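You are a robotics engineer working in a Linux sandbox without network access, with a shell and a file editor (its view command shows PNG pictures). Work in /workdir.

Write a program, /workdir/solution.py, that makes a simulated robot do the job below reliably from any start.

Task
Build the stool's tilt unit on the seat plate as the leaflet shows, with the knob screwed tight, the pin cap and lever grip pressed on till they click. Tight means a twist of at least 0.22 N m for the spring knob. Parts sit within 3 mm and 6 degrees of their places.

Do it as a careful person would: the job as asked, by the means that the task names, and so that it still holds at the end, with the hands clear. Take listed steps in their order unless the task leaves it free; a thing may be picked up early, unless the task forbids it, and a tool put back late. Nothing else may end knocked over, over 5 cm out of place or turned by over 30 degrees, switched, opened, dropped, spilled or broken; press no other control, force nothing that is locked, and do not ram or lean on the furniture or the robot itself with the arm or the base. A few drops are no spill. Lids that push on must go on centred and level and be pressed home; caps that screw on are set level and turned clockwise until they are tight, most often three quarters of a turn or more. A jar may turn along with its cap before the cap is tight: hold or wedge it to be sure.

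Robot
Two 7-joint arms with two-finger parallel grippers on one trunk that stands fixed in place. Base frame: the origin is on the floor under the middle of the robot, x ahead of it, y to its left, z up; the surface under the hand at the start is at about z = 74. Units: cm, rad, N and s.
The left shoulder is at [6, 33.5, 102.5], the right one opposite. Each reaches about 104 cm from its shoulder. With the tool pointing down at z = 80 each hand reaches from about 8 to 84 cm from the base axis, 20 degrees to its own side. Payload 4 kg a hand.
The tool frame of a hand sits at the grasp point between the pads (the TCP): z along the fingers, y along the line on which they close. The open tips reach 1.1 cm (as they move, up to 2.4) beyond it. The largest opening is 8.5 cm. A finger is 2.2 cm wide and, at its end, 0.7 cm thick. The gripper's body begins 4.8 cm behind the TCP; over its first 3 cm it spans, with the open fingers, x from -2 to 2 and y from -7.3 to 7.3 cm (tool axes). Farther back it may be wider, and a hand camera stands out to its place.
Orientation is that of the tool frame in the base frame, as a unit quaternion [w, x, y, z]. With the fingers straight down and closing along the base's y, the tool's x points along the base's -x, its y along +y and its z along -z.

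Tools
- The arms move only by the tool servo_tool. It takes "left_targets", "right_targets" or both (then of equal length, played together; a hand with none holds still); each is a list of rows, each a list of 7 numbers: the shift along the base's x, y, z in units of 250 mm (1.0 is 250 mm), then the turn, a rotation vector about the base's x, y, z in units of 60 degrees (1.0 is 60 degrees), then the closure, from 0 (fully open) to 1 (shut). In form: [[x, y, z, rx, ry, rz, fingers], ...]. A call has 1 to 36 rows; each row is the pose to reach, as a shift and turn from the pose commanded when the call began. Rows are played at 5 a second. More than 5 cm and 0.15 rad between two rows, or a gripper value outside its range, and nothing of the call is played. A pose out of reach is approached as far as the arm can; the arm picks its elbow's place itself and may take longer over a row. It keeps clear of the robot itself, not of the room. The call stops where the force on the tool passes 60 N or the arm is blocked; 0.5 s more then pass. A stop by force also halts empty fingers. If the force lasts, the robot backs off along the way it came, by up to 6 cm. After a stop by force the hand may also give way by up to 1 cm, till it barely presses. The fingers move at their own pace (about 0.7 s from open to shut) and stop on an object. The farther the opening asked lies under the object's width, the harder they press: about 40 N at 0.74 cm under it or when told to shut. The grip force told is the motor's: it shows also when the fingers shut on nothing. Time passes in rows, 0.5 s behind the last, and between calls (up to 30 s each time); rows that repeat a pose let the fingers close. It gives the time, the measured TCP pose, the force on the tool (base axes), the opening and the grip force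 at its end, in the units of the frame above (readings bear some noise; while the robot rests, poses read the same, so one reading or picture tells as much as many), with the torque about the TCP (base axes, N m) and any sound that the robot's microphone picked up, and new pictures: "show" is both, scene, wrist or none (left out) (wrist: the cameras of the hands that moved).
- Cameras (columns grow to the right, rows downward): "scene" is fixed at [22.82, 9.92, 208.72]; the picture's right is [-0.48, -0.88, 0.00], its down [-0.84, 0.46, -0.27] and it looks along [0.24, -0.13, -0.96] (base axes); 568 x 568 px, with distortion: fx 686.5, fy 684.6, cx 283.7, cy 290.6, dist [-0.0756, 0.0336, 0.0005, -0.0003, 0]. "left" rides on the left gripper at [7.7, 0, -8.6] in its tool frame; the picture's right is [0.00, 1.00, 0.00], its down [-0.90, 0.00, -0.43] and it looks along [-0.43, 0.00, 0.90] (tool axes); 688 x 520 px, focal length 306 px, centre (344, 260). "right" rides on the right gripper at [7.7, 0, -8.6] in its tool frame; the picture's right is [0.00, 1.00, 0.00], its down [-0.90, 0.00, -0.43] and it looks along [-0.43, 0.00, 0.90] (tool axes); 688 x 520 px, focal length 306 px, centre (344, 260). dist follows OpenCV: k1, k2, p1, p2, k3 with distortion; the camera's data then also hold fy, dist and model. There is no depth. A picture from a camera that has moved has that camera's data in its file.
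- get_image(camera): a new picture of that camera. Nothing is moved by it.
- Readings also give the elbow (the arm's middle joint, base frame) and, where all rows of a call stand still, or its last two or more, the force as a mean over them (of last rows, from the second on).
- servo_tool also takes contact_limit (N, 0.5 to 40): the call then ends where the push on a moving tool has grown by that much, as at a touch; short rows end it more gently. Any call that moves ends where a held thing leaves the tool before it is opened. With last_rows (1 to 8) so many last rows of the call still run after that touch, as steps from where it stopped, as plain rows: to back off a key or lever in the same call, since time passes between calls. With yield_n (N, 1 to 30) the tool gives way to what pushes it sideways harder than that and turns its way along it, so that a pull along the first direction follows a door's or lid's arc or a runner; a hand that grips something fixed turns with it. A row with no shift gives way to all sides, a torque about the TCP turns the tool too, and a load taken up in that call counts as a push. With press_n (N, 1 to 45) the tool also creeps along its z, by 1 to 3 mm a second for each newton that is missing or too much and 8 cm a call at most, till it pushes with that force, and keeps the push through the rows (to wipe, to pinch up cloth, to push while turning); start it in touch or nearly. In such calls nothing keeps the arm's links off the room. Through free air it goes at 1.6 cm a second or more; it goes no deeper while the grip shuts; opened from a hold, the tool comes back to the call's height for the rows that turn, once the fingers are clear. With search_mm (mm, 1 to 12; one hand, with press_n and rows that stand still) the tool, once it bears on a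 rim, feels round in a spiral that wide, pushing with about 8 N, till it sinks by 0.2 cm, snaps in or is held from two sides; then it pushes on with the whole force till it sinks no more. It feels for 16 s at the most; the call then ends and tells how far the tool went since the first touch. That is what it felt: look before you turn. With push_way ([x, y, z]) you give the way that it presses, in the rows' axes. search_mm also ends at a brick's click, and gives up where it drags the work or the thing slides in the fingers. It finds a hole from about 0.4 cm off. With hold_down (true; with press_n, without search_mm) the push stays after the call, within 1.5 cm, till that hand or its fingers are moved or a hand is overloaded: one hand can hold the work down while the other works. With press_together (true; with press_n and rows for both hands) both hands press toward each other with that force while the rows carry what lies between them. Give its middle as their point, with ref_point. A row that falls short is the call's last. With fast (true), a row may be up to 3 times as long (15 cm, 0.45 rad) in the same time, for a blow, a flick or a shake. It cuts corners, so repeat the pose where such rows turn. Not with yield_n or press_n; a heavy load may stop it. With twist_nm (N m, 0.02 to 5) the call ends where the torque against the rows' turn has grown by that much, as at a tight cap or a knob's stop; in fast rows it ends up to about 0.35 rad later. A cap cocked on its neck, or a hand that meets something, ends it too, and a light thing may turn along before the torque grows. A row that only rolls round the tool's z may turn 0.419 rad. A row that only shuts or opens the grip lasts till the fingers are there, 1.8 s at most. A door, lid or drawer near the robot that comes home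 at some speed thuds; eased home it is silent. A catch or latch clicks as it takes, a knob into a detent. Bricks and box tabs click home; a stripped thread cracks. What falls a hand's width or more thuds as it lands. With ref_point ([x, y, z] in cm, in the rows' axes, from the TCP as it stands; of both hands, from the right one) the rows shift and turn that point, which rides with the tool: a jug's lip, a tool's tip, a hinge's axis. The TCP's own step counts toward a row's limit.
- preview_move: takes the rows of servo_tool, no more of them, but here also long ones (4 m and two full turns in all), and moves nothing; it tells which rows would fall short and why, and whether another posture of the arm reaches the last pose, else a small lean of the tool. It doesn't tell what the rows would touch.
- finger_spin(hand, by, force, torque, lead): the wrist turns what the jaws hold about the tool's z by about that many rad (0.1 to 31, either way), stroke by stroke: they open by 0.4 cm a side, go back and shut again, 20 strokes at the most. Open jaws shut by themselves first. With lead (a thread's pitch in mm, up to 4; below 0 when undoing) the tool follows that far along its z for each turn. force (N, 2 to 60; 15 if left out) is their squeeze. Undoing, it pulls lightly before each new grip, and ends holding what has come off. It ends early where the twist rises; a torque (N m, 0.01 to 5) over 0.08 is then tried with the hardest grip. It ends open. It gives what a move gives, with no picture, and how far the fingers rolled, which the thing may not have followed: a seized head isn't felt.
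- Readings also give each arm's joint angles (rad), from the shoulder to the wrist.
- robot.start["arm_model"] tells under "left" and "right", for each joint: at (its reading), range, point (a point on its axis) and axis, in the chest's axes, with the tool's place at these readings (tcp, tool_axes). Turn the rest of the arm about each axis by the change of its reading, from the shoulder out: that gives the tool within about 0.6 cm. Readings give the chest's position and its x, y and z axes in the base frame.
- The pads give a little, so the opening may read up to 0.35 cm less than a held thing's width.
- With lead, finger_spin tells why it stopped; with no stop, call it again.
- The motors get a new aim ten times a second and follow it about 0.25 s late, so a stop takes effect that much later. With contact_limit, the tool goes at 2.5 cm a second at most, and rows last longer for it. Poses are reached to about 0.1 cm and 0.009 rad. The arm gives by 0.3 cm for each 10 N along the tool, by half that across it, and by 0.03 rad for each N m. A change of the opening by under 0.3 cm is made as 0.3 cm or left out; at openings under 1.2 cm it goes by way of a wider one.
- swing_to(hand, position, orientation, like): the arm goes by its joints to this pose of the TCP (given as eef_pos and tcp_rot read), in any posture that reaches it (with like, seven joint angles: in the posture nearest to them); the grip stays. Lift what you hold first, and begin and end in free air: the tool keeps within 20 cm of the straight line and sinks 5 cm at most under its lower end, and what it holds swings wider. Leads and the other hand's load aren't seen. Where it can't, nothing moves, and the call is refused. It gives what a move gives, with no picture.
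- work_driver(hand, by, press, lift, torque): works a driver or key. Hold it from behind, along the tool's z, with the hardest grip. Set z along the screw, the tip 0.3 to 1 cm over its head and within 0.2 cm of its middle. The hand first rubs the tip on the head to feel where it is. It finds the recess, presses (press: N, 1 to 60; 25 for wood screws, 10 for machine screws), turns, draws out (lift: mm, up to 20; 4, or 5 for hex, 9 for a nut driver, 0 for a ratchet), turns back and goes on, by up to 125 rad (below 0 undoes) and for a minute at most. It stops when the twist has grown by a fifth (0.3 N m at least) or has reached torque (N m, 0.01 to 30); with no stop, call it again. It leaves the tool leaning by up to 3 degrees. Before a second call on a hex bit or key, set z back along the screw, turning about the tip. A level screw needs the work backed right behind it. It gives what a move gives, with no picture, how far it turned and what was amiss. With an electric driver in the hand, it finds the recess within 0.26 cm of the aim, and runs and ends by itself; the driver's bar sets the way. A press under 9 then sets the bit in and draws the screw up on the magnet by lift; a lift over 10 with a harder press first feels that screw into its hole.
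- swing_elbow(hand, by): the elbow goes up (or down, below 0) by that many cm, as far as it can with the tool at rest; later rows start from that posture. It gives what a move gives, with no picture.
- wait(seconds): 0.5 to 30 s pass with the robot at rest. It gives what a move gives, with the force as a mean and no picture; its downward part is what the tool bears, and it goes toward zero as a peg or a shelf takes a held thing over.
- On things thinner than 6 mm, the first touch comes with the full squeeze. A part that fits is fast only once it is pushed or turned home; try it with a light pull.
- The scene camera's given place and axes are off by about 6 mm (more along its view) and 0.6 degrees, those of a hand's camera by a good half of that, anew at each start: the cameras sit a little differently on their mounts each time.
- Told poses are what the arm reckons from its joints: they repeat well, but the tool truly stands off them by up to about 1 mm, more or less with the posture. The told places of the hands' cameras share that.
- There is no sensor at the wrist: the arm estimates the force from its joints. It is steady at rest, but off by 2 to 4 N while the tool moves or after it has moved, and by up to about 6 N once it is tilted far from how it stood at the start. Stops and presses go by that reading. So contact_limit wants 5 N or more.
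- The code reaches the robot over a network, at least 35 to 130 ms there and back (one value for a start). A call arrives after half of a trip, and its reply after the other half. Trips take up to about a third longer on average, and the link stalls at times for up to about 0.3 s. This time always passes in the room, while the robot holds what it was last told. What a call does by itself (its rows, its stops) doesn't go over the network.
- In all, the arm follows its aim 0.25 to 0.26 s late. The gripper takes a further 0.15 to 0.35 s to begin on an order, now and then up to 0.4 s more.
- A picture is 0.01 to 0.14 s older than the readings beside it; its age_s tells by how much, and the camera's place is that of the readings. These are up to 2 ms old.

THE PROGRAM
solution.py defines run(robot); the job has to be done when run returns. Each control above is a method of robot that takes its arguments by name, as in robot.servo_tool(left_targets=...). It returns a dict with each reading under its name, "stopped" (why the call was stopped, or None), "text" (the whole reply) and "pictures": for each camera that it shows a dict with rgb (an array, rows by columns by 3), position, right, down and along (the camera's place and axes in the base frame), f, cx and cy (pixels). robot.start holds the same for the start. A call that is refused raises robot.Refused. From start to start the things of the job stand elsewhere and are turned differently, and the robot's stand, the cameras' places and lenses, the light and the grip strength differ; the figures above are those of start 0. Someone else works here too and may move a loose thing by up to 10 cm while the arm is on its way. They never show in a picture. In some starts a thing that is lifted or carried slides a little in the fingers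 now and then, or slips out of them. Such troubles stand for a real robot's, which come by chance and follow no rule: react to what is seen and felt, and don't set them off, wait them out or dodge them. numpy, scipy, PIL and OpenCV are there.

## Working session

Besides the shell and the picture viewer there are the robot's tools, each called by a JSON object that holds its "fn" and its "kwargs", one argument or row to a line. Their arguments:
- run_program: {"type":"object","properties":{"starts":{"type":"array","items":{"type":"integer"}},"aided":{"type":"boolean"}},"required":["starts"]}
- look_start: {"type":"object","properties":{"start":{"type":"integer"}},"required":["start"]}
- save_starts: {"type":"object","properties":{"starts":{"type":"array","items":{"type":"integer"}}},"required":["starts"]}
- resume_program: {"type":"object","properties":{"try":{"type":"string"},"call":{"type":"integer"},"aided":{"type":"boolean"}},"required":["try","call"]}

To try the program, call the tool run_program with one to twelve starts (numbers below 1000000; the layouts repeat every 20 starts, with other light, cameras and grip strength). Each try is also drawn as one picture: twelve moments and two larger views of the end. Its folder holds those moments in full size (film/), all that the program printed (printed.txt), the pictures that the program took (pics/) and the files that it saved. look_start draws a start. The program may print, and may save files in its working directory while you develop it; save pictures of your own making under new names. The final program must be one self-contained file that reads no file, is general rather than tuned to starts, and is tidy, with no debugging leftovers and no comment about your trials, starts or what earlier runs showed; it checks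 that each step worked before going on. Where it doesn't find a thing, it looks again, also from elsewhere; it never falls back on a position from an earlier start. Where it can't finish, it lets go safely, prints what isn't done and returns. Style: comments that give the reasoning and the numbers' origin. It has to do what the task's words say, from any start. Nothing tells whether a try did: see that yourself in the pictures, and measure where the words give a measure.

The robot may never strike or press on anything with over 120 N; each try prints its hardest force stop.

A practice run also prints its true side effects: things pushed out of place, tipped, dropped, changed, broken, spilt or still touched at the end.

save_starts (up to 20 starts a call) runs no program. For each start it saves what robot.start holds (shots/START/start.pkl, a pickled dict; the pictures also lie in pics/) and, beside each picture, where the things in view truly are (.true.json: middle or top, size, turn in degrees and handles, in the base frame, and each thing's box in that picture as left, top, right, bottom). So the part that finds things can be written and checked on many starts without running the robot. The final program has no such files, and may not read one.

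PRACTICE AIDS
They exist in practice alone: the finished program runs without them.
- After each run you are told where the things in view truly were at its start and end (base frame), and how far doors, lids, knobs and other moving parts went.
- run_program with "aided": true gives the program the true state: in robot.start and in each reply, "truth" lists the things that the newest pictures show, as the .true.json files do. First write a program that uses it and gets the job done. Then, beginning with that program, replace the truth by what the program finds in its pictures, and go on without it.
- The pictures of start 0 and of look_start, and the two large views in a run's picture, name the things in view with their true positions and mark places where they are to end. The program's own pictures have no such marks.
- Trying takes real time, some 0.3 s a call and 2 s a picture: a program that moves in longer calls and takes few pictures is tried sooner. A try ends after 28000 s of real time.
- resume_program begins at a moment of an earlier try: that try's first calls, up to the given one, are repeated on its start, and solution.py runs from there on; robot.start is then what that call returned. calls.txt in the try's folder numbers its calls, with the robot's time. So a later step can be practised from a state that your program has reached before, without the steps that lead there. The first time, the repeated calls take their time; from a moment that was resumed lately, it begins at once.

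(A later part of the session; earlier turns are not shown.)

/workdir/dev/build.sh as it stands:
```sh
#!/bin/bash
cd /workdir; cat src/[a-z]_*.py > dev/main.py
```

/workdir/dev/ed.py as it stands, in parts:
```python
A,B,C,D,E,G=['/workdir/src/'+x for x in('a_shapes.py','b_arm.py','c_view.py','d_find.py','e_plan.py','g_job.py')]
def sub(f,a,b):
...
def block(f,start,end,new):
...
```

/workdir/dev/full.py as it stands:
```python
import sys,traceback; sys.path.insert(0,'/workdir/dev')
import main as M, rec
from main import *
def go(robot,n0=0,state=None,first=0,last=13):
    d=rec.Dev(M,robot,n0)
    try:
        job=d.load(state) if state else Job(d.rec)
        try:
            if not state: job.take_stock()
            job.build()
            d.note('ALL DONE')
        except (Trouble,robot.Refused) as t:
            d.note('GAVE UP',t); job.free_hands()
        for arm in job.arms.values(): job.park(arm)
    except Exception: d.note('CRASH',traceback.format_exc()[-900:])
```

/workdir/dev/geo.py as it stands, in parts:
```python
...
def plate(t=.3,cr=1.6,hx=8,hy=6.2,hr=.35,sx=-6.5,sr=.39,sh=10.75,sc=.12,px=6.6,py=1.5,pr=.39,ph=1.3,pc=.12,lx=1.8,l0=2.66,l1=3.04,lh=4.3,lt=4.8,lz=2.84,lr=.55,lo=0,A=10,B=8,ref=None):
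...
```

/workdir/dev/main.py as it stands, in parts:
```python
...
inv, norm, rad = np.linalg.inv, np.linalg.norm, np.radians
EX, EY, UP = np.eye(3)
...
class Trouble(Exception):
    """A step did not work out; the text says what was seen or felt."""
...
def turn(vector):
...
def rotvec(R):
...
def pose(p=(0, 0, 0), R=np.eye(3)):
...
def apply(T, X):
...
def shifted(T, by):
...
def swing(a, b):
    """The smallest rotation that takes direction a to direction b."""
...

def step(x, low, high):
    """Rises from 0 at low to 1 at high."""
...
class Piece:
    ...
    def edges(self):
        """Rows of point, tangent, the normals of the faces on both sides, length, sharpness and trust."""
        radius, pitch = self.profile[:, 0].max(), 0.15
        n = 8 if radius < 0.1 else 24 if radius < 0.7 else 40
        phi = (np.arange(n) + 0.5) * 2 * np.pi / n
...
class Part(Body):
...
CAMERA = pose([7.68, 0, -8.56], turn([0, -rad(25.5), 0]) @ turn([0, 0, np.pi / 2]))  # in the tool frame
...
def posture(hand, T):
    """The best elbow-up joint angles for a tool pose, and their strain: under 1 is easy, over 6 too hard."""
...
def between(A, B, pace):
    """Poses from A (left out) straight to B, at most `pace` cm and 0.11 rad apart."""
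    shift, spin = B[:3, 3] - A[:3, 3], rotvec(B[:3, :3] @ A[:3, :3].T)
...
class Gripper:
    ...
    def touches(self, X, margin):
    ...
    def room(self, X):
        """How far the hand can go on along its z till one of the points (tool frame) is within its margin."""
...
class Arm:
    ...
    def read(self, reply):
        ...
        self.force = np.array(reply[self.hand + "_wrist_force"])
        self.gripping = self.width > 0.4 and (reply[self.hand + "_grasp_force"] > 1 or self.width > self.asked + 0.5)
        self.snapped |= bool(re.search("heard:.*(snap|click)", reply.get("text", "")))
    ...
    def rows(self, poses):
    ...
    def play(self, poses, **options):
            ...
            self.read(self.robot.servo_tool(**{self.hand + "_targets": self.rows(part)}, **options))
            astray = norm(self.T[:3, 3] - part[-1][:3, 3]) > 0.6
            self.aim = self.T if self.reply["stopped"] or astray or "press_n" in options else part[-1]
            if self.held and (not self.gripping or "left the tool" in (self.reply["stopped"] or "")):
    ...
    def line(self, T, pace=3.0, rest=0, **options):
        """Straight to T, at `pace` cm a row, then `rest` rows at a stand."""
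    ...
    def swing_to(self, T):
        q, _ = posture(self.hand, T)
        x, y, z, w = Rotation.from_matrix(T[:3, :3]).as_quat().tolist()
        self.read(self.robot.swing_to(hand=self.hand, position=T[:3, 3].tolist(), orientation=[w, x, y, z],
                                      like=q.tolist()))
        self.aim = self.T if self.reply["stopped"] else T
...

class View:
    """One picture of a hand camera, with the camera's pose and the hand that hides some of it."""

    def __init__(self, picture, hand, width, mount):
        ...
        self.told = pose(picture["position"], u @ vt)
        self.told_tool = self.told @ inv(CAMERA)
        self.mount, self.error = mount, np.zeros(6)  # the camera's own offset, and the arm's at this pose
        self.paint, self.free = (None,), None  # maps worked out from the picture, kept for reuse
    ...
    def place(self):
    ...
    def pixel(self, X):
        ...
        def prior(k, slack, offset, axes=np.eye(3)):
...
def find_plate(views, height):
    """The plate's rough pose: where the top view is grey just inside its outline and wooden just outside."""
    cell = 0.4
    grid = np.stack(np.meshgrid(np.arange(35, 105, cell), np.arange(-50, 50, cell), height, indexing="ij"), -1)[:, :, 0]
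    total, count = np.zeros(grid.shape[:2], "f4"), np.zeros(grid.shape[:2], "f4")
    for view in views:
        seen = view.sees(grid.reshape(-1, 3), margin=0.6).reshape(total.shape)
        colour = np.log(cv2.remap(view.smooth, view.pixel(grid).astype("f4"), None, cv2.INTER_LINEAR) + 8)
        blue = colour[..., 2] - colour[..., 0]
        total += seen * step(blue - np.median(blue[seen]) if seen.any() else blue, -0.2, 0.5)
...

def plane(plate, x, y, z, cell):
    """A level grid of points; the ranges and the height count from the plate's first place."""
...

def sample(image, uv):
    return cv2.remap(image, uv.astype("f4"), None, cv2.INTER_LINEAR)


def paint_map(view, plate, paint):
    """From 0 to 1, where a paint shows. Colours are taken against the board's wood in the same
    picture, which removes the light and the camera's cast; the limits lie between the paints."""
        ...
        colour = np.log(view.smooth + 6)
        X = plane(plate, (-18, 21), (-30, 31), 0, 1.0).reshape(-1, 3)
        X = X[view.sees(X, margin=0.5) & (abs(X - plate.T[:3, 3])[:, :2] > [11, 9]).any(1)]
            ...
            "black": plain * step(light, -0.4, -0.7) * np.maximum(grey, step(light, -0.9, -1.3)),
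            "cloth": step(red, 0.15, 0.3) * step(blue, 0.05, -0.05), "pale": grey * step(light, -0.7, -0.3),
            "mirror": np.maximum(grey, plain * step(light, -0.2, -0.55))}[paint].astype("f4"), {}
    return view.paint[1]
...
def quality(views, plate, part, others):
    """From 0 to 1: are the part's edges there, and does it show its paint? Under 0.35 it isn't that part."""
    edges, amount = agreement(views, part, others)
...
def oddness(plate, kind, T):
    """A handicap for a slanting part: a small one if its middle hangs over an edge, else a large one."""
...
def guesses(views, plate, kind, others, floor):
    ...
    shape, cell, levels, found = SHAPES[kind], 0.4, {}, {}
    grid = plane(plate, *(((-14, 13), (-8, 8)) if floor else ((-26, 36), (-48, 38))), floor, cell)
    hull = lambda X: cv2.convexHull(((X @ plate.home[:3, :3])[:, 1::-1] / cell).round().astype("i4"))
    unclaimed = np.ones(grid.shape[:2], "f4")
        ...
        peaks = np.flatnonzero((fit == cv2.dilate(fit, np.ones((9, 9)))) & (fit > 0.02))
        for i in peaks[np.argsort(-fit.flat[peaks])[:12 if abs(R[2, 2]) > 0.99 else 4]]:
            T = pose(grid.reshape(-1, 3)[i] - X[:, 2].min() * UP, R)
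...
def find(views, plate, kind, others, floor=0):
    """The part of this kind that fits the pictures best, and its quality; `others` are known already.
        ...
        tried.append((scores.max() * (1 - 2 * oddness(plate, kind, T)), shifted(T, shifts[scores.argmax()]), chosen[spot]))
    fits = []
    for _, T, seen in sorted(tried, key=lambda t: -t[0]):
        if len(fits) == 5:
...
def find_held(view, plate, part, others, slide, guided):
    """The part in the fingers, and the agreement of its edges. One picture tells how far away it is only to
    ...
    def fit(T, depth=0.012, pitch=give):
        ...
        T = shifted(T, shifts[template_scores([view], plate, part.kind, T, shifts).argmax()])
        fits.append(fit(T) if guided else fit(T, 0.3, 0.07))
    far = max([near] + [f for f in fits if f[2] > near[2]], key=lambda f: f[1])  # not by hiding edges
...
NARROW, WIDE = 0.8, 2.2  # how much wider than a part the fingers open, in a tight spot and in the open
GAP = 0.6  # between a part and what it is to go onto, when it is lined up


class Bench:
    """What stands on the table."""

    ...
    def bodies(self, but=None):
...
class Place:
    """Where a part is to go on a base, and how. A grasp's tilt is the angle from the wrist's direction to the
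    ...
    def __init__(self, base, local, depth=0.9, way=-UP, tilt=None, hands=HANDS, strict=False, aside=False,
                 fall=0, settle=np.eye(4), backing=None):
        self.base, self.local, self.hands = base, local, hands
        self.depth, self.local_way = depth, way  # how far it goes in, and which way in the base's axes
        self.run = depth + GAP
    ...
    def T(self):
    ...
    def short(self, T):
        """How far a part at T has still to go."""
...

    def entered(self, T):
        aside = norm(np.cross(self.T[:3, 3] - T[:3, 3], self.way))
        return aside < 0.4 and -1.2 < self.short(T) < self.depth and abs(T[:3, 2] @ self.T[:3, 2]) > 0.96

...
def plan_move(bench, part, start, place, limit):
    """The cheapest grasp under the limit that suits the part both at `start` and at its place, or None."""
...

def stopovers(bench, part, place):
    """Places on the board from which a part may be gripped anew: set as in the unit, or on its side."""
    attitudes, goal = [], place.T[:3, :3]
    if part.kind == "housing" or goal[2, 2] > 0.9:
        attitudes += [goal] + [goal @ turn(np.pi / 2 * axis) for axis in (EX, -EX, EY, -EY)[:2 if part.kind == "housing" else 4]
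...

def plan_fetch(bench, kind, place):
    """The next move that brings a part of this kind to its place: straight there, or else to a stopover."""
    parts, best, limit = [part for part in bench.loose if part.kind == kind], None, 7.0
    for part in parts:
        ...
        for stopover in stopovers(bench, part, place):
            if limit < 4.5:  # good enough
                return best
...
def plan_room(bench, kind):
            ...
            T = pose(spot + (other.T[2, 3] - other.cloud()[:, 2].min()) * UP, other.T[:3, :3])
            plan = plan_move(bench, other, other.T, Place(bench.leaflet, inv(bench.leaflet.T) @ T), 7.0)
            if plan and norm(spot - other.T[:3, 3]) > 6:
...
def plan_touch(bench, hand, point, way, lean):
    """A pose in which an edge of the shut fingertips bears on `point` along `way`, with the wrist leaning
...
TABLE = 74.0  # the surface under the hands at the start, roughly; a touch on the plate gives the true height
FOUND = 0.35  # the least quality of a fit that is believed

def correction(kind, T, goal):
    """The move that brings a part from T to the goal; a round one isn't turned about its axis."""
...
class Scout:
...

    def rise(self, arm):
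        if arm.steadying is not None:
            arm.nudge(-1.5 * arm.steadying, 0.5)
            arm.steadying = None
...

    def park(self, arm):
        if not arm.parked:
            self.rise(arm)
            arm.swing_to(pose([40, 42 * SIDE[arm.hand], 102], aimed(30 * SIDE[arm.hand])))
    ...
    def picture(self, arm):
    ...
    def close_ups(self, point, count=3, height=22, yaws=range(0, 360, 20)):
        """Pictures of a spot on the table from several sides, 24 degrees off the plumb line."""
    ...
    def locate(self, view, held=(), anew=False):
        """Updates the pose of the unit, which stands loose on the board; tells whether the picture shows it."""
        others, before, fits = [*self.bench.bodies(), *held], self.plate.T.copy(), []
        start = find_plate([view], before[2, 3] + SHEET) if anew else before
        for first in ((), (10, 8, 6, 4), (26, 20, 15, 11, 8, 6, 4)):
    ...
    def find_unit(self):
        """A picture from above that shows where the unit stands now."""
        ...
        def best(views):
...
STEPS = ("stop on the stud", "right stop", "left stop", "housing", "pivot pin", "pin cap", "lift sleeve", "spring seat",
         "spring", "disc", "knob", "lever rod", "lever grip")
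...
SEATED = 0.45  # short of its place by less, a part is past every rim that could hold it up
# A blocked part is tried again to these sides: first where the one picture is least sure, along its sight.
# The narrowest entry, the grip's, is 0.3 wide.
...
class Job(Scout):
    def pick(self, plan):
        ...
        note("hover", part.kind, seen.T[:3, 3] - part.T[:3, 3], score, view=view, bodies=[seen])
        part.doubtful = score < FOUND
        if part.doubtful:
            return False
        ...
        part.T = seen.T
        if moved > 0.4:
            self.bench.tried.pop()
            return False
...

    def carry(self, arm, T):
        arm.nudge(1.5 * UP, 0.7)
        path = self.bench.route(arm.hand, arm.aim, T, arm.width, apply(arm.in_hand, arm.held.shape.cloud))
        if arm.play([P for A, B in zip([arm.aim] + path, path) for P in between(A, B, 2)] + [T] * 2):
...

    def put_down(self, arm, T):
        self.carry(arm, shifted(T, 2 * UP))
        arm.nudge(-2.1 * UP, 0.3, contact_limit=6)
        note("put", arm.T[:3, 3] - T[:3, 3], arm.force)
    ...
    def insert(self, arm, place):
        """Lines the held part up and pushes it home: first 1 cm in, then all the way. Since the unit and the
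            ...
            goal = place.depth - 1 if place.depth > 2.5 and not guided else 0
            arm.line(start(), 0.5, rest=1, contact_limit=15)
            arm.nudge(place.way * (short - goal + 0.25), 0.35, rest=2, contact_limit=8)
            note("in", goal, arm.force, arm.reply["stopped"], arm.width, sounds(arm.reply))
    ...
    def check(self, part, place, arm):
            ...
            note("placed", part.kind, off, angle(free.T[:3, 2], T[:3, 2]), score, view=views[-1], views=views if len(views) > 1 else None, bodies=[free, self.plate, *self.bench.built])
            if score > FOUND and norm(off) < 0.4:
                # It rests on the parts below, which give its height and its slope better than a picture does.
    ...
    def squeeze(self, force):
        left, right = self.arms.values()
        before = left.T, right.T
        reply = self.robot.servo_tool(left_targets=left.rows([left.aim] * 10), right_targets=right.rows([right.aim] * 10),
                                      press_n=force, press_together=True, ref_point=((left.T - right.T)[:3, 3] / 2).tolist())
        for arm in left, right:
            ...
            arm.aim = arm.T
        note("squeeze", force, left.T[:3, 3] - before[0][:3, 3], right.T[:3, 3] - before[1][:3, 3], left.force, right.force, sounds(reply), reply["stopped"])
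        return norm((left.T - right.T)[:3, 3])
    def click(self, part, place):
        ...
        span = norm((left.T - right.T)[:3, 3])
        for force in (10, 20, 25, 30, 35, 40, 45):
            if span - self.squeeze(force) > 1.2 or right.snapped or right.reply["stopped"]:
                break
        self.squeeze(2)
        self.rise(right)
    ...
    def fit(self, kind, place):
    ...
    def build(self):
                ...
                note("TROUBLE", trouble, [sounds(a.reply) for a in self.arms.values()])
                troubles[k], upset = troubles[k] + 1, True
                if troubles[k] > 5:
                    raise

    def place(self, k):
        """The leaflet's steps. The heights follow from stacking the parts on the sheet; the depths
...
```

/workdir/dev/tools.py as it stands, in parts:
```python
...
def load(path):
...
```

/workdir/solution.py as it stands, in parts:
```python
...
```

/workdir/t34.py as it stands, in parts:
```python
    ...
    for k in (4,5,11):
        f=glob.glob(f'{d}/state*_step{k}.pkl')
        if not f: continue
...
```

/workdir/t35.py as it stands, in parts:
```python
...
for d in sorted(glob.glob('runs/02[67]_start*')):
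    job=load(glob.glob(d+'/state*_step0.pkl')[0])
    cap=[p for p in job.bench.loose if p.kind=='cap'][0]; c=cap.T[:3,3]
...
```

View /workdir/pics/a.png

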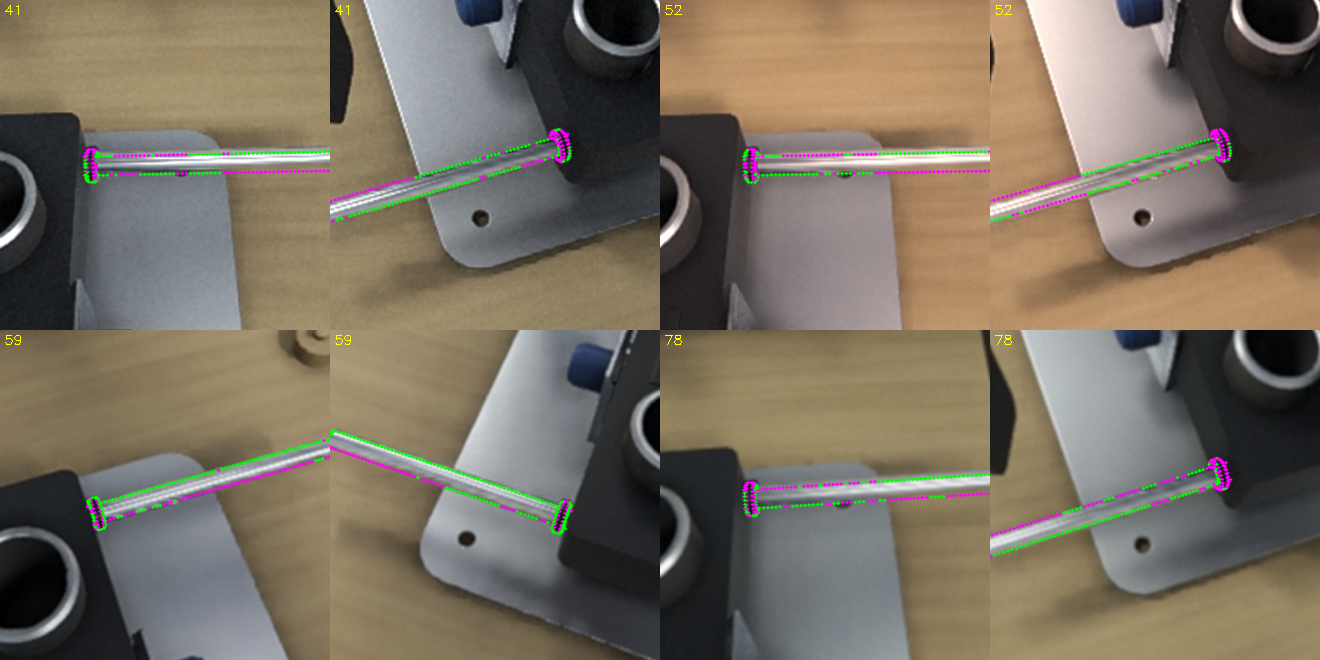

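```bash
cd /workdir && cat dev/ed.py && python - <<'E'
import sys; sys.path.insert(0,'dev')
from ed import *
sub(D,'''            "cloth": step(red, 0.15, 0.3) * step(blue, 0.05, -0.05), "pale": grey * step(light, -0.7, -0.3),
''','''            "pale": grey * step(light, -0.7, -0.3),
''')
sub(D,'''    fits = []
    for pitch, way in [(0, slide)] if guided''','''    fits, depth = [], 0.02 if part.kind == "stop" else 0.3  # the size of squeezed rubber tells no distance
    for pitch, way in [(0, slide)] if guided''')
sub(D,'fit(T, 0.3, 0.07))','fit(T, depth, 0.07))')
sub(G,'''        part.doubtful = score < FOUND
''','''        part.doubtful = score < FOUND - 0.15 * (part.kind == "knob")  # from straight above it shows only its lobes
''')
sub(G,'if score > FOUND and norm(off) < 0.4:','if score > SITS.get(part.kind, FOUND) and norm(off) < 0.4:')
sub(G,'''# A blocked part is tried again''','''# The least quality of a part in its place. A flat one that hangs cocked still comes to 0.3, against 0.55 and
# more when it sits; the rod, which mirrors the wood, comes to little over 0.4 at best.
SITS = dict(stop=0.45, seat=0.45, disc=0.45, rod=0.3)
# A blocked part is tried again''')
sub(G,'''        before = left.T, right.T
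''','')
sub(G,'''        note("squeeze", force, left.T[:3, 3] - before[0][:3, 3], right.T[:3, 3] - before[1][:3, 3], left.force, right.force, sounds(reply), reply["stopped"])''',
'''        note("squeeze", force, (left.T - right.T)[:3, 3], sounds(reply), reply["stopped"])''')
sub(B,'''        q, _ = posture(self.hand, T)
''','''        q, _ = posture(self.hand, T)
        if q is None:
            raise Trouble(f"the {self.hand} arm does not reach that far")
''')
sub(G,'''                troubles[k], upset = troubles[k] + 1, True
                if troubles[k] > 5:
                    raise
''','''                troubles[k], upset = troubles[k] + 1, True
                if troubles[k] > 5:
                    raise
                print(f"Trying the {STEPS[k]} again, because {trouble}.")
''')
E
grep -n "\.force\|\.q\b" src/*.py | grep -v "note(" ; python -m pyflakes --version; python -m pycodestyle --version; awk 'length>120' dev/main.py | grep -v "note(" | wc -l
```

```text
A,B,C,D,E,G=['/workdir/src/'+x for x in('a_shapes.py','b_arm.py','c_view.py','d_find.py','e_plan.py','g_job.py')]
def sub(f,a,b):
    s=open(f).read(); assert s.count(a)==1,(f,a,s.count(a)); open(f,'w').write(s.replace(a,b))
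def block(f,start,end,new):
    s=open(f).read(); assert s.count(start)==1,(start,s.count(start)); i=s.index(start); j=s.index(end,i+1) if end else len(s); open(f,'w').write(s[:i]+new+s[j:])
src/b_arm.py:147:        self.q = np.array(reply[self.hand + "_joint angles"])
src/b_arm.py:149:        self.force = np.array(reply[self.hand + "_wrist_force"])
22
python3.13: No module named pyflakes
python3.13: No module named pycodestyle
```

```bash
cd /workdir && cat > dev/final.py <<'E'
"""src/ -> one tidy file without the development notes"""
import ast,glob,sys,builtins
src=''.join(open(f).read() for f in sorted(glob.glob('/workdir/src/[a-z]_*.py')))
lines=src.split('\n'); drop=set()
for n in ast.walk(ast.parse(src)):
    if isinstance(n,ast.Expr) and isinstance(n.value,ast.Call) and getattr(n.value.func,'id','')=='note' or isinstance(n,ast.FunctionDef) and n.name in('note','sounds'):
        drop|=set(range(n.lineno-1,n.end_lineno))
out='\n'.join(l for i,l in enumerate(lines) if i not in drop and not l.endswith('# dev')).rstrip()+'\n'
tree=ast.parse(out); assert 'note(' not in out and 'sounds(' not in out
# unused names
loads={n.id for n in ast.walk(tree) if isinstance(n,ast.Name) and isinstance(n.ctx,ast.Load)}|{n.attr for n in ast.walk(tree) if isinstance(n,ast.Attribute) and isinstance(n.ctx,ast.Load)}
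for n in ast.walk(tree):
    name=n.name if isinstance(n,(ast.FunctionDef,ast.ClassDef)) else n.id if isinstance(n,ast.Name) and isinstance(n.ctx,ast.Store) else n.attr if isinstance(n,ast.Attribute) and isinstance(n.ctx,ast.Store) else None
    if name and name not in loads and name not in('_','run','__init__'): print('unused',name,n.lineno)
    if isinstance(n,ast.FunctionDef):
        used={m.id for m in ast.walk(n) if isinstance(m,ast.Name) and isinstance(m.ctx,ast.Load)}
        for m in ast.walk(n):
            v=m.id if isinstance(m,ast.Name) and isinstance(m.ctx,ast.Store) else m.arg if isinstance(m,ast.arg) else None
            if v and v not in used and v not in('_','self','cls'): print('unused local',v,'in',n.name,m.lineno)
for i,l in enumerate(out.split('\n')):
    if len(l)>120: print('long',i+1,len(l),l.strip()[:150])
open(sys.argv[1],'w').write(out); print(out.count('\n'),'lines')
E
python - <<'E'
import sys; sys.path.insert(0,'dev')
from ed import *
sub(B,'_joint angles"])\n','_joint angles"])  # dev\n')
sub(B,'_wrist_force"])\n','_wrist_force"])  # dev\n')
E
python dev/final.py /tmp/sol.py
```

```text
unused told_tool 480
long 191 122 X = (E[:, None, :3] + 0.25 * np.array([side, -side, np.cross(way, side), np.cross(side, way)])).reshape(-1, 3)
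long 560 122 prior(k, body.slack, np.r_[body.T[:3, 3] - start[:3, 3], rotvec(body.T[:3, :3] @ start[:3, :3].T)], body.axes)
long 623 124 return apply(plate.home, np.stack(np.meshgrid(np.arange(*x, cell), np.arange(*y, cell), z, indexing="ij"), -1)[:, :, 0])
long 702 121 yaws = lambda tilt: np.linspace(0, 2 * np.pi, int(max(1, 2 * np.pi * max(radius, 1.7) * tilt / 0.7)), endpoint=False)
long 766 121 return (share - 0.3) * amount * (1.15 if twin.T[2, 2] > 0.5 or twin.T[2, 2] > -0.5 and twin.T[1, 2] > 0.9 else 1)
long 790 128 level = max(round(2 * ((X[wide, 2].max() if abs(R[2, 2]) > 0.99 else 0) - X[:, 2].min())) / 2, 1.5 * (shape.radius > 4))
long 807 123 return [T for alike in found.values() for _, T in sorted(alike, key=lambda g: -g[0])[:20 if kind == "housing" else 36]]
long 821 123 tried.append((scores.max() * (1 - 2 * oddness(plate, kind, T)), shifted(T, shifts[scores.argmax()]), chosen[spot]))
long 951 121 merit = np.where(level & (clear > 1), np.minimum(clear, 5) - 0.05 * grid[:, 0] - 0.04 * abs(grid[:, 1]), -np.inf)
long 1109 127 depth = min(depth, room(there, tool, width + NARROW), *(room(there, shifted(tool, s), width) for s in run))
long 1125 128 attitudes += [goal] + [goal @ turn(np.pi / 2 * axis) for axis in (EX, -EX, EY, -EY)[:2 if part.kind == "housing" else 4]
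long 1149 124 turns = (plan_move(bench, part, part.T, stopover, limit) for part in parts for stopover in stopovers(bench, part, place)
long 1179 124 if cost < 12 and not any(gripper.touches(apply(inv(shifted(T, z * UP - 0.5 * way)), X), 0.3) for z in (0, 2, 4, 7)):
long 1462 122 held, score = find_held(view, self.plate, Part(kind, view.tool @ arm.in_hand), self.bench.bodies(), slide, guided)
long 1474 121 start = lambda: correction(kind, T, shifted(place.T, aside - place.way * min(place.short(T), place.run))) @ arm.T
long 1492 122 arm.line(shifted(arm.T, -place.way * max(GAP, 0 if guided else place.run - place.short(T))), 0.35, rest=2)
long 1513 123 looks = [lambda: [self.picture(arm) if arm else self.find_unit()], lambda: self.close_ups(T[:3, 3], height=26)]
long 1549 122 reply = self.robot.servo_tool(left_targets=left.rows([left.aim] * 10), right_targets=right.rows([right.aim] * 10),
long 1550 125 press_n=force, press_together=True, ref_point=((left.T - right.T)[:3, 3] / 2).tolist())
long 1583 124 stopped = arm.read(self.robot.finger_spin(hand=arm.hand, by=31, force=25, torque=0.4, lead=1.25))["stopped"]
long 1680 122 ("cap", Place(pin, pose([0, 0, -3.9]), 1.2, UP, -110, ["right"], aside=True, backing=(pin, [0, 0, 4.3]))),
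1704 lines
```

```bash
cd /workdir && cp -r src /tmp/src_before && python - <<'E'
import sys; sys.path.insert(0,'dev')
from ed import *
# ---- shapes
sub(A,'''            X = (E[:, None, :3] + 0.25 * np.array([side, -side, np.cross(way, side), np.cross(side, way)])).reshape(-1, 3)
''','''            around = np.array([side, -side, np.cross(way, side), np.cross(side, way)])
            X = (E[:, None, :3] + 0.25 * around).reshape(-1, 3)
''')
sub(A,'''        radius, pitch = self.profile[:, 0].max(), 0.15
''','''        radius, pitch = self.profile[:, 0].max(), 0.15  # 2 to 3 pixels in a close picture
''')
# ---- arm
sub(B,'''    """Poses from A (left out) straight to B, at most `pace` cm and 0.11 rad apart."""''',
'''    """Poses from A (left out) straight to B, at most `pace` cm and 0.11 rad apart (a row may turn by 0.15)."""''')
sub(B,'''        self.gripping = self.width > 0.4 and''','''        # The grip force shows on nothing too, but the thinnest part is 0.78 wide.
        self.gripping = self.width > 0.4 and''')
sub(B,'''            astray = norm(self.T[:3, 3] - part[-1][:3, 3]) > 0.6
''','''            astray = norm(self.T[:3, 3] - part[-1][:3, 3]) > 0.6  # more than the arm gives under 20 N
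''')
# ---- view
sub(C,'''        self.told_tool = self.told @ inv(CAMERA)
''','')
sub(C,'''            prior(k, body.slack, np.r_[body.T[:3, 3] - start[:3, 3], rotvec(body.T[:3, :3] @ start[:3, :3].T)], body.axes)
''','''            moved = np.r_[body.T[:3, 3] - start[:3, 3], rotvec(body.T[:3, :3] @ start[:3, :3].T)]
            prior(k, body.slack, moved, body.axes)
''')
sub(C,'''    """The plate's rough pose: where the top view is grey just inside its outline and wooden just outside."""
    cell = 0.4
''','''    """The plate's rough pose: where the top view is grey just inside its 20 x 16 outline and wooden just
    outside. All of the table that the arms can work on is searched."""
    cell = 0.4
''')
sub(C,'''    grid = np.stack(np.meshgrid(np.arange(35, 105, cell), np.arange(-50, 50, cell), height, indexing="ij"), -1)[:, :, 0]
''','''    grid = level_grid((35, 105), (-50, 50), height, cell)
''')
sub(C,'''        colour = np.log(cv2.remap(view.smooth, view.pixel(grid).astype("f4"), None, cv2.INTER_LINEAR) + 8)
''','''        colour = np.log(sample(view.smooth, view.pixel(grid)) + 8)
''')
sub(C,'''class View:
''','''def sample(image, uv):
    return cv2.remap(image, uv.astype("f4"), None, cv2.INTER_LINEAR)


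class View:
''')
sub(A,'''def step(x, low, high):''','''def level_grid(x, y, z, cell):
    """Rows by columns of points over the ranges x and y, at the height z."""
    return np.stack(np.meshgrid(np.arange(*x, cell), np.arange(*y, cell), z, indexing="ij"), -1)[:, :, 0]


def step(x, low, high):''')
# ---- find
block(D,'def plane(plate','def paint_map','')
sub(D,'plane(plate, (-18, 21), (-30, 31), 0, 1.0).reshape(-1, 3)','apply(plate.home, level_grid((-18, 21), (-30, 31), 0, 1.0)).reshape(-1, 3)  # the board before the leaflet')
sub(D,'''    grid = plane(plate, *(((-14, 13), (-8, 8)) if floor else ((-26, 36), (-48, 38))), floor, cell)
''','''    area = ((-14, 13), (-8, 8)) if floor else ((-26, 36), (-48, 38))  # the unit, or the board and the table round it
    grid = apply(plate.home, level_grid(*area, floor, cell))
''')
sub(D,'''    yaws = lambda tilt: np.linspace(0, 2 * np.pi, int(max(1, 2 * np.pi * max(radius, 1.7) * tilt / 0.7)), endpoint=False)
''','''    count = lambda tilt: int(max(1, 2 * np.pi * max(radius, 1.7) * tilt / 0.7))
    yaws = lambda tilt: np.linspace(0, 2 * np.pi, count(tilt), endpoint=False)
''')
sub(D,'''        return (share - 0.3) * amount * (1.15 if twin.T[2, 2] > 0.5 or twin.T[2, 2] > -0.5 and twin.T[1, 2] > 0.9 else 1)
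''','''        as_supplied = twin.T[2, 2] > 0.5 or twin.T[2, 2] > -0.5 and twin.T[1, 2] > 0.9
        return (share - 0.3) * amount * (1.15 if as_supplied else 1)

''')
sub(D,'''        level = max(round(2 * ((X[wide, 2].max() if abs(R[2, 2]) > 0.99 else 0) - X[:, 2].min())) / 2, 1.5 * (shape.radius > 4))
''','''        upright = abs(R[2, 2]) > 0.99
        level = max(round(2 * (upright * X[wide, 2].max() - X[:, 2].min())) / 2, 1.5 * (shape.radius > 4))
''')
sub(D,'[:12 if abs(R[2, 2]) > 0.99 else 4]','[:12 if upright else 4]')
sub(D,'''    return [T for alike in found.values() for _, T in sorted(alike, key=lambda g: -g[0])[:20 if kind == "housing" else 36]]
''','''    keep = 20 if kind == "housing" else 36  # of each tilt
    return [T for alike in found.values() for _, T in sorted(alike, key=lambda g: -g[0])[:keep]]
''')
sub(D,'''        tried.append((scores.max() * (1 - 2 * oddness(plate, kind, T)), shifted(T, shifts[scores.argmax()]), chosen[spot]))
''','''        score = scores.max() * (1 - 2 * oddness(plate, kind, T))
        tried.append((score, shifted(T, shifts[scores.argmax()]), chosen[spot]))
''')
sub(D,'''    """From 0 to 1: are the part's edges there, and does it show its paint? Under 0.35 it isn't that part."""''',
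'''    """From 0 to 1: are the part's edges there, and does it show its paint?"""''')
# ---- plan
sub(E,'''        merit = np.where(level & (clear > 1), np.minimum(clear, 5) - 0.05 * grid[:, 0] - 0.04 * abs(grid[:, 1]), -np.inf)
''','''        far = 0.05 * grid[:, 0] + 0.04 * abs(grid[:, 1])  # both arms reach the near middle best
        merit = np.where(level & (clear > 1), np.minimum(clear, 5) - far, -np.inf)
''')
sub(E,'''                    depth = min(depth, room(there, tool, width + NARROW), *(room(there, shifted(tool, s), width) for s in run))
''','''                    depth = min(depth, room(there, tool, width + NARROW),
                                *(room(there, shifted(tool, s), width) for s in run))
''')
sub(E,'''        attitudes += [goal] + [goal @ turn(np.pi / 2 * axis) for axis in (EX, -EX, EY, -EY)[:2 if part.kind == "housing" else 4]
                               if part.T[2, 2] < 0.7 and part.kind not in ("disc", "seat")]
    else:
        attitudes += [goal, turn(np.pi / 2 * UP) @ goal]
''','''        attitudes = [goal]
        if part.T[2, 2] < 0.7 and part.kind not in ("disc", "seat"):  # those two can't stand on their rims
            axes = (EX, -EX) if part.kind == "housing" else (EX, -EX, EY, -EY)
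            attitudes += [goal @ turn(np.pi / 2 * axis) for axis in axes]
    else:
        attitudes = [goal, turn(np.pi / 2 * UP) @ goal]
''')
sub(E,'''    attitudes, goal = [], place.T[:3, :3]
''','''    goal = place.T[:3, :3]
''')
s=open(E).read(); i=s.index('def stopovers'); j=s.index('def plan_fetch'); open(E,'w').write(s[:i]+s[i:j].replace('attitudes','turns')+s[j:])
sub(E,'''    turns = (plan_move(bench, part, part.T, stopover, limit) for part in parts for stopover in stopovers(bench, part, place)
             if stopover.T[2, 2] > part.T[2, 2] + 0.5)
''','''    turns = (plan_move(bench, part, part.T, stopover, limit) for part in parts
             for stopover in stopovers(bench, part, place) if stopover.T[2, 2] > part.T[2, 2] + 0.5)
''')
sub(E,'''        if cost < 12 and not any(gripper.touches(apply(inv(shifted(T, z * UP - 0.5 * way)), X), 0.3) for z in (0, 2, 4, 7)):
''','''        descent = (shifted(T, z * UP - 0.5 * way) for z in (0, 2, 4, 7))
        if cost < 12 and not any(gripper.touches(apply(inv(P), X), 0.3) for P in descent):
''')
sub(E,'''GAP = 0.6  # between a part and what it is to go onto, when it is lined up
''','''GAP = 0.6  # between a part and what it is to go onto, when it is lined up
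# A move's cost adds up a scant grip, a leaning hand and strained joints at both ends. An ideal one costs
# about 1, and a stopover 1.5 more.
FAIR, HOPELESS = 4.5, 7.0
''')
sub(E,'if part.kind == kind], None, 7.0','if part.kind == kind], None, HOPELESS')
sub(E,'if limit < 4.5:  # good enough','if limit < FAIR:')
sub(E,'inv(bench.leaflet.T) @ T), 7.0)','inv(bench.leaflet.T) @ T), HOPELESS)')
sub(E,'''        self.base, self.local, self.hands = base, local, hands
''','''        self.base, self.local, self.hands = base, local, hands  # `local` is the part's pose on the base
''')
sub(E,'''    def entered(self, T):
''','''    def entered(self, T):
        """Whether a part at T is past the mouth: less than a stud's radius aside and 16 degrees askew."""
''')
# ---- job
sub(G,'FOUND = 0.35  # the least quality of a fit that is believed','FOUND = 0.35  # the least quality that is believed: grain and shadows alone match up to a third of an outline')
sub(G,'''# The least quality of a part in its place. A flat one that hangs cocked still comes to 0.3, against 0.55 and
# more when it sits; the rod, which mirrors the wood, comes to little over 0.4 at best.
''','''# The least quality of a part in its place. A flat one that hangs cocked still matches some of its outline,
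# so it needs more than FOUND; the rod mirrors the wood and shows only half of its edges, so it needs less.
''')
sub(G,'''        held, score = find_held(view, self.plate, Part(kind, view.tool @ arm.in_hand), self.bench.bodies(), slide, guided)
''','''        held.T = view.tool @ arm.in_hand  # the fit of the unit has corrected the hand's pose
        held, score = find_held(view, self.plate, held, self.bench.bodies(), slide, guided)
''')
sub(G,'''        start = lambda: correction(kind, T, shifted(place.T, aside - place.way * min(place.short(T), place.run))) @ arm.T
        if not place.entered(T):
            arm.line(start(), 0.7, rest=2, contact_limit=10)
''','''
        def lined_up():
            return correction(kind, T, shifted(place.T, aside - place.way * min(place.short(T), place.run))) @ arm.T

        if not place.entered(T):
            arm.line(lined_up(), 0.7, rest=2, contact_limit=10)
''')
sub(G,'''            arm.line(start(), 0.5, rest=1, contact_limit=15)
''','''            arm.line(lined_up(), 0.5, rest=1, contact_limit=15)
            # The push aims 0.25 too far, for the arm's give, and ends at 8 N, where the plate would slide.
''')
sub(G,'''                arm.line(shifted(arm.T, -place.way * max(GAP, 0 if guided else place.run - place.short(T))), 0.35, rest=2)
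''','''                back = GAP if guided else max(GAP, place.run - place.short(T))
                arm.line(shifted(arm.T, -back * place.way), 0.35, rest=2)
''')
sub(G,'''            looks = [lambda: [self.picture(arm) if arm else self.find_unit()], lambda: self.close_ups(T[:3, 3], height=26)]
''','''            looks = [lambda: [self.picture(arm) if arm else self.find_unit()],
                     lambda: self.close_ups(T[:3, 3], height=26)]
''')
sub(G,'''        left, right = self.arms.values()
        reply = self.robot.servo_tool(left_targets=left.rows([left.aim] * 10), right_targets=right.rows([right.aim] * 10),
                                      press_n=force, press_together=True, ref_point=((left.T - right.T)[:3, 3] / 2).tolist())
''','''        """Both hands press toward each other for 2 s. Returns how far apart they are then."""
        left, right = self.arms.values()
        reply = self.robot.servo_tool(left_targets=left.rows([left.aim] * 10),
                                      right_targets=right.rows([right.aim] * 10), press_n=force,
                                      press_together=True, ref_point=((left.T - right.T)[:3, 3] / 2).tolist())
''')
sub(G,'''        for force in (10, 20, 25, 30, 35, 40, 45):
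            if span - self.squeeze(force) > 1.2 or right.snapped or right.reply["stopped"]:
                break
''','''        for force in (10, 20, 25, 30, 35, 40, 45):  # push fits take up to 45 N
            slid_off = span - self.squeeze(force) > 1.2  # more than the part's way and the arms' give
            if slid_off or right.snapped or right.reply["stopped"]:
                break
''')
sub(G,'''                stopped = arm.read(self.robot.finger_spin(hand=arm.hand, by=31, force=25, torque=0.4, lead=1.25))["stopped"]
                arm.aim = arm.T
''','''                arm.read(self.robot.finger_spin(hand=arm.hand, by=31, force=25, torque=0.4, lead=1.25))
                arm.aim, stopped = arm.T, arm.reply["stopped"]
''')
sub(G,'''                ("cap", Place(pin, pose([0, 0, -3.9]), 1.2, UP, -110, ["right"], aside=True, backing=(pin, [0, 0, 4.3]))),
''','''                ("cap", Place(pin, pose([0, 0, -3.9]), 1.2, UP, -110, ["right"], aside=True,
                              backing=(pin, [0, 0, 4.3]))),
''')
sub(G,'''        """Updates the pose of the unit, which stands loose on the board; tells whether the picture shows it."""
''','''        """Updates the pose of the unit, which stands loose on the board; tells whether the picture shows it.
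        The search widens till most of its edges match; shadows and mirroring hide up to half of them."""
''')
sub(G,'''        if moved > 0.4:
''','''        if moved > 0.4:  # the fingers' room was planned for the old spot
''')
sub(G,'''    def carry(self, arm, T):
''','''    def carry(self, arm, T):
        """Lifts the held part off its rest and takes it to the tool pose T."""
''')
sub(G,'''    def put_down(self, arm, T):
''','''    def put_down(self, arm, T):
        """Sets the held part down at the tool pose T, by touch."""
''')
sub(G,'''    def park(self, arm):
''','''    def park(self, arm):
        """Takes the hand out to its side, clear of the board and of the other arm."""
''')
sub(G,'''    def rise(self, arm):
''','''    def rise(self, arm):
        """Takes the hand off what it bears on, and up to where it may swing."""
''')
E
python dev/final.py /tmp/sol.py; bash dev/build.sh; cat t8all.sh; grep -n "plane(\|told_tool" t*.py dev/*.py | grep -v main.py | head
```

```text
1739 lines
export OMP_NUM_THREADS=1 OPENBLAS_NUM_THREADS=1
(python t8.py 23 24 27 35 28 20 > /tmp/a.txt) & sed 's/sheet(ims\[:48\],8,/sheet(ims[:48],8,"pics\/c.png",/' t8.py > /tmp/t8b.py; python /tmp/t8b.py 29 31 33 34 36 38; wait; cat /tmp/a.txt
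```

```bash
cd /workdir && cat /tmp/src_before/[a-z]_*.py > /tmp/old_main.py && cat > t38.py <<'E'
import sys,importlib.util,glob,time
spec=importlib.util.spec_from_file_location('main',sys.argv[1]); M=importlib.util.module_from_spec(spec); sys.modules['main']=M; spec.loader.exec_module(M)
sys.path.insert(0,'dev')
from tools import *
for d in ('runs/028_start76','runs/028_start63'):
    job=load(glob.glob(d+'/state*_step0.pkl')[0]); views=loadviews(d+'/vs043.pkl')
    print(M.find_plate(views[:1],75.3)[:3,3])
    for kind in ('knob','rod','stop','housing'):
        p,s=M.find(views,job.plate,kind,[b for b in job.bench.bodies() if getattr(b,'kind','')!=kind]); print(kind,p.T[:3,3],p.T[:3,2],round(s,3))
    for k in (2,3,10,11):
        job=load(glob.glob(d+f'/state*_step{k}.pkl')[0]); kind,place=job.place(k); p=M.plan_fetch(job.bench,kind,place); print(k,p and (round(p.cost,3),p.hand,p.drop[:3,3]))
    print(M.plan_touch(job.bench,'left',M.apply(job.plate.T,[5,6,0.4]),-M.UP,40)[:3,3])
E
export OMP_NUM_THREADS=1 OPENBLAS_NUM_THREADS=1; python t38.py /tmp/old_main.py > /tmp/o.txt 2>&1 & python t38.py /tmp/sol.py > /tmp/n.txt 2>&1; wait; diff /tmp/o.txt /tmp/n.txt && echo same; cat /tmp/n.txt
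```

```text
same
[64.6 -3.6 74.9]
knob [ 83.512 -35.459  75.967] [ 0.01  -0.39   0.921] 0.727
rod [ 50.667 -23.45   76.939] [-0.008  1.     0.012] 0.443
stop [ 50.787 -13.251  75.428] [-0. -0.  1.] 0.806
housing [51.38  22.466 76.465] [0.001 0.001 1.   ] 0.811
2 (np.float64(1.902), 'left', array([71.164, -2.138, 78.351]))
3 (np.float64(1.155), 'left', array([60.642, -3.523, 79.88 ]))
10 (np.float64(1.172), 'right', array([49.279,  3.294, 77.466]))
11 (np.float64(0.749), 'right', array([ 71.815, -11.188,  79.139]))
[69.987  3.069 77.857]
[64.6 -3.6 74.9]
knob [ 82.871 -29.359  76.11 ] [ 0. -0.  1.] 0.763
rod [ 50.707 -23.673  76.796] [-0.006  1.     0.018] 0.604
stop [47.141  1.237 75.331] [-0. -0.  1.] 0.81
housing [60.113 21.479 76.355] [ 0.003 -0.008  1.   ] 0.767
2 (np.float64(2.5), 'right', array([47.343,  1.669, 77.08 ]))
3 (np.float64(1.077), 'left', array([68.04 , -3.595, 79.632]))
10 (np.float64(0.947), 'right', array([49.611,  3.48 , 77.399]))
11 (np.float64(0.747), 'right', array([ 71.795, -11.036,  79.035]))
[69.864  3.159 77.758]
```

```bash
cd /workdir && python dev/final.py solution.py && cp solution.py dev/solution_v1.py && python -c "import ast;ast.parse(open('solution.py').read())" && tail -22 solution.py
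```

```text
1739 lines
                ("disc", on_stud(DECK + 4.95, 1.7)),
                # The knob rests on the thread's start, 0.7 above the disc.
                ("knob", on_stud(DECK + 7.1, 0.7, 0, strict=True, settle=pose(-0.7 * UP))),
                # The rod droops by the play in its hole: one degree.
                ("rod", Place(housing, pose([LEVER_X, -5.4, 0], ALONG_Y), 4.2, EY, -100, ["right"], aside=True,
                              backing=behind_rod, settle=pose(0.09 * EY, turn(rad(1) * EX)))),
                ("grip", Place(rod, pose([0, 0, -7.1]), 2.1, UP, -100, ["right"], backing=behind_rod))][k]


def run(robot):
    job = Job(robot)
    try:
        job.take_stock()
        job.build()
    except (Trouble, robot.Refused) as trouble:
        print(f"Stopped, because {trouble}. Not done: {', '.join(STEPS[len(job.plate.riders):])}.")
    try:
        job.free_hands()
        for arm in job.arms.values():
            job.park(arm)
    except (Trouble, robot.Refused) as trouble:
        print(f"The hands could not be parked, because {trouble}.")
```

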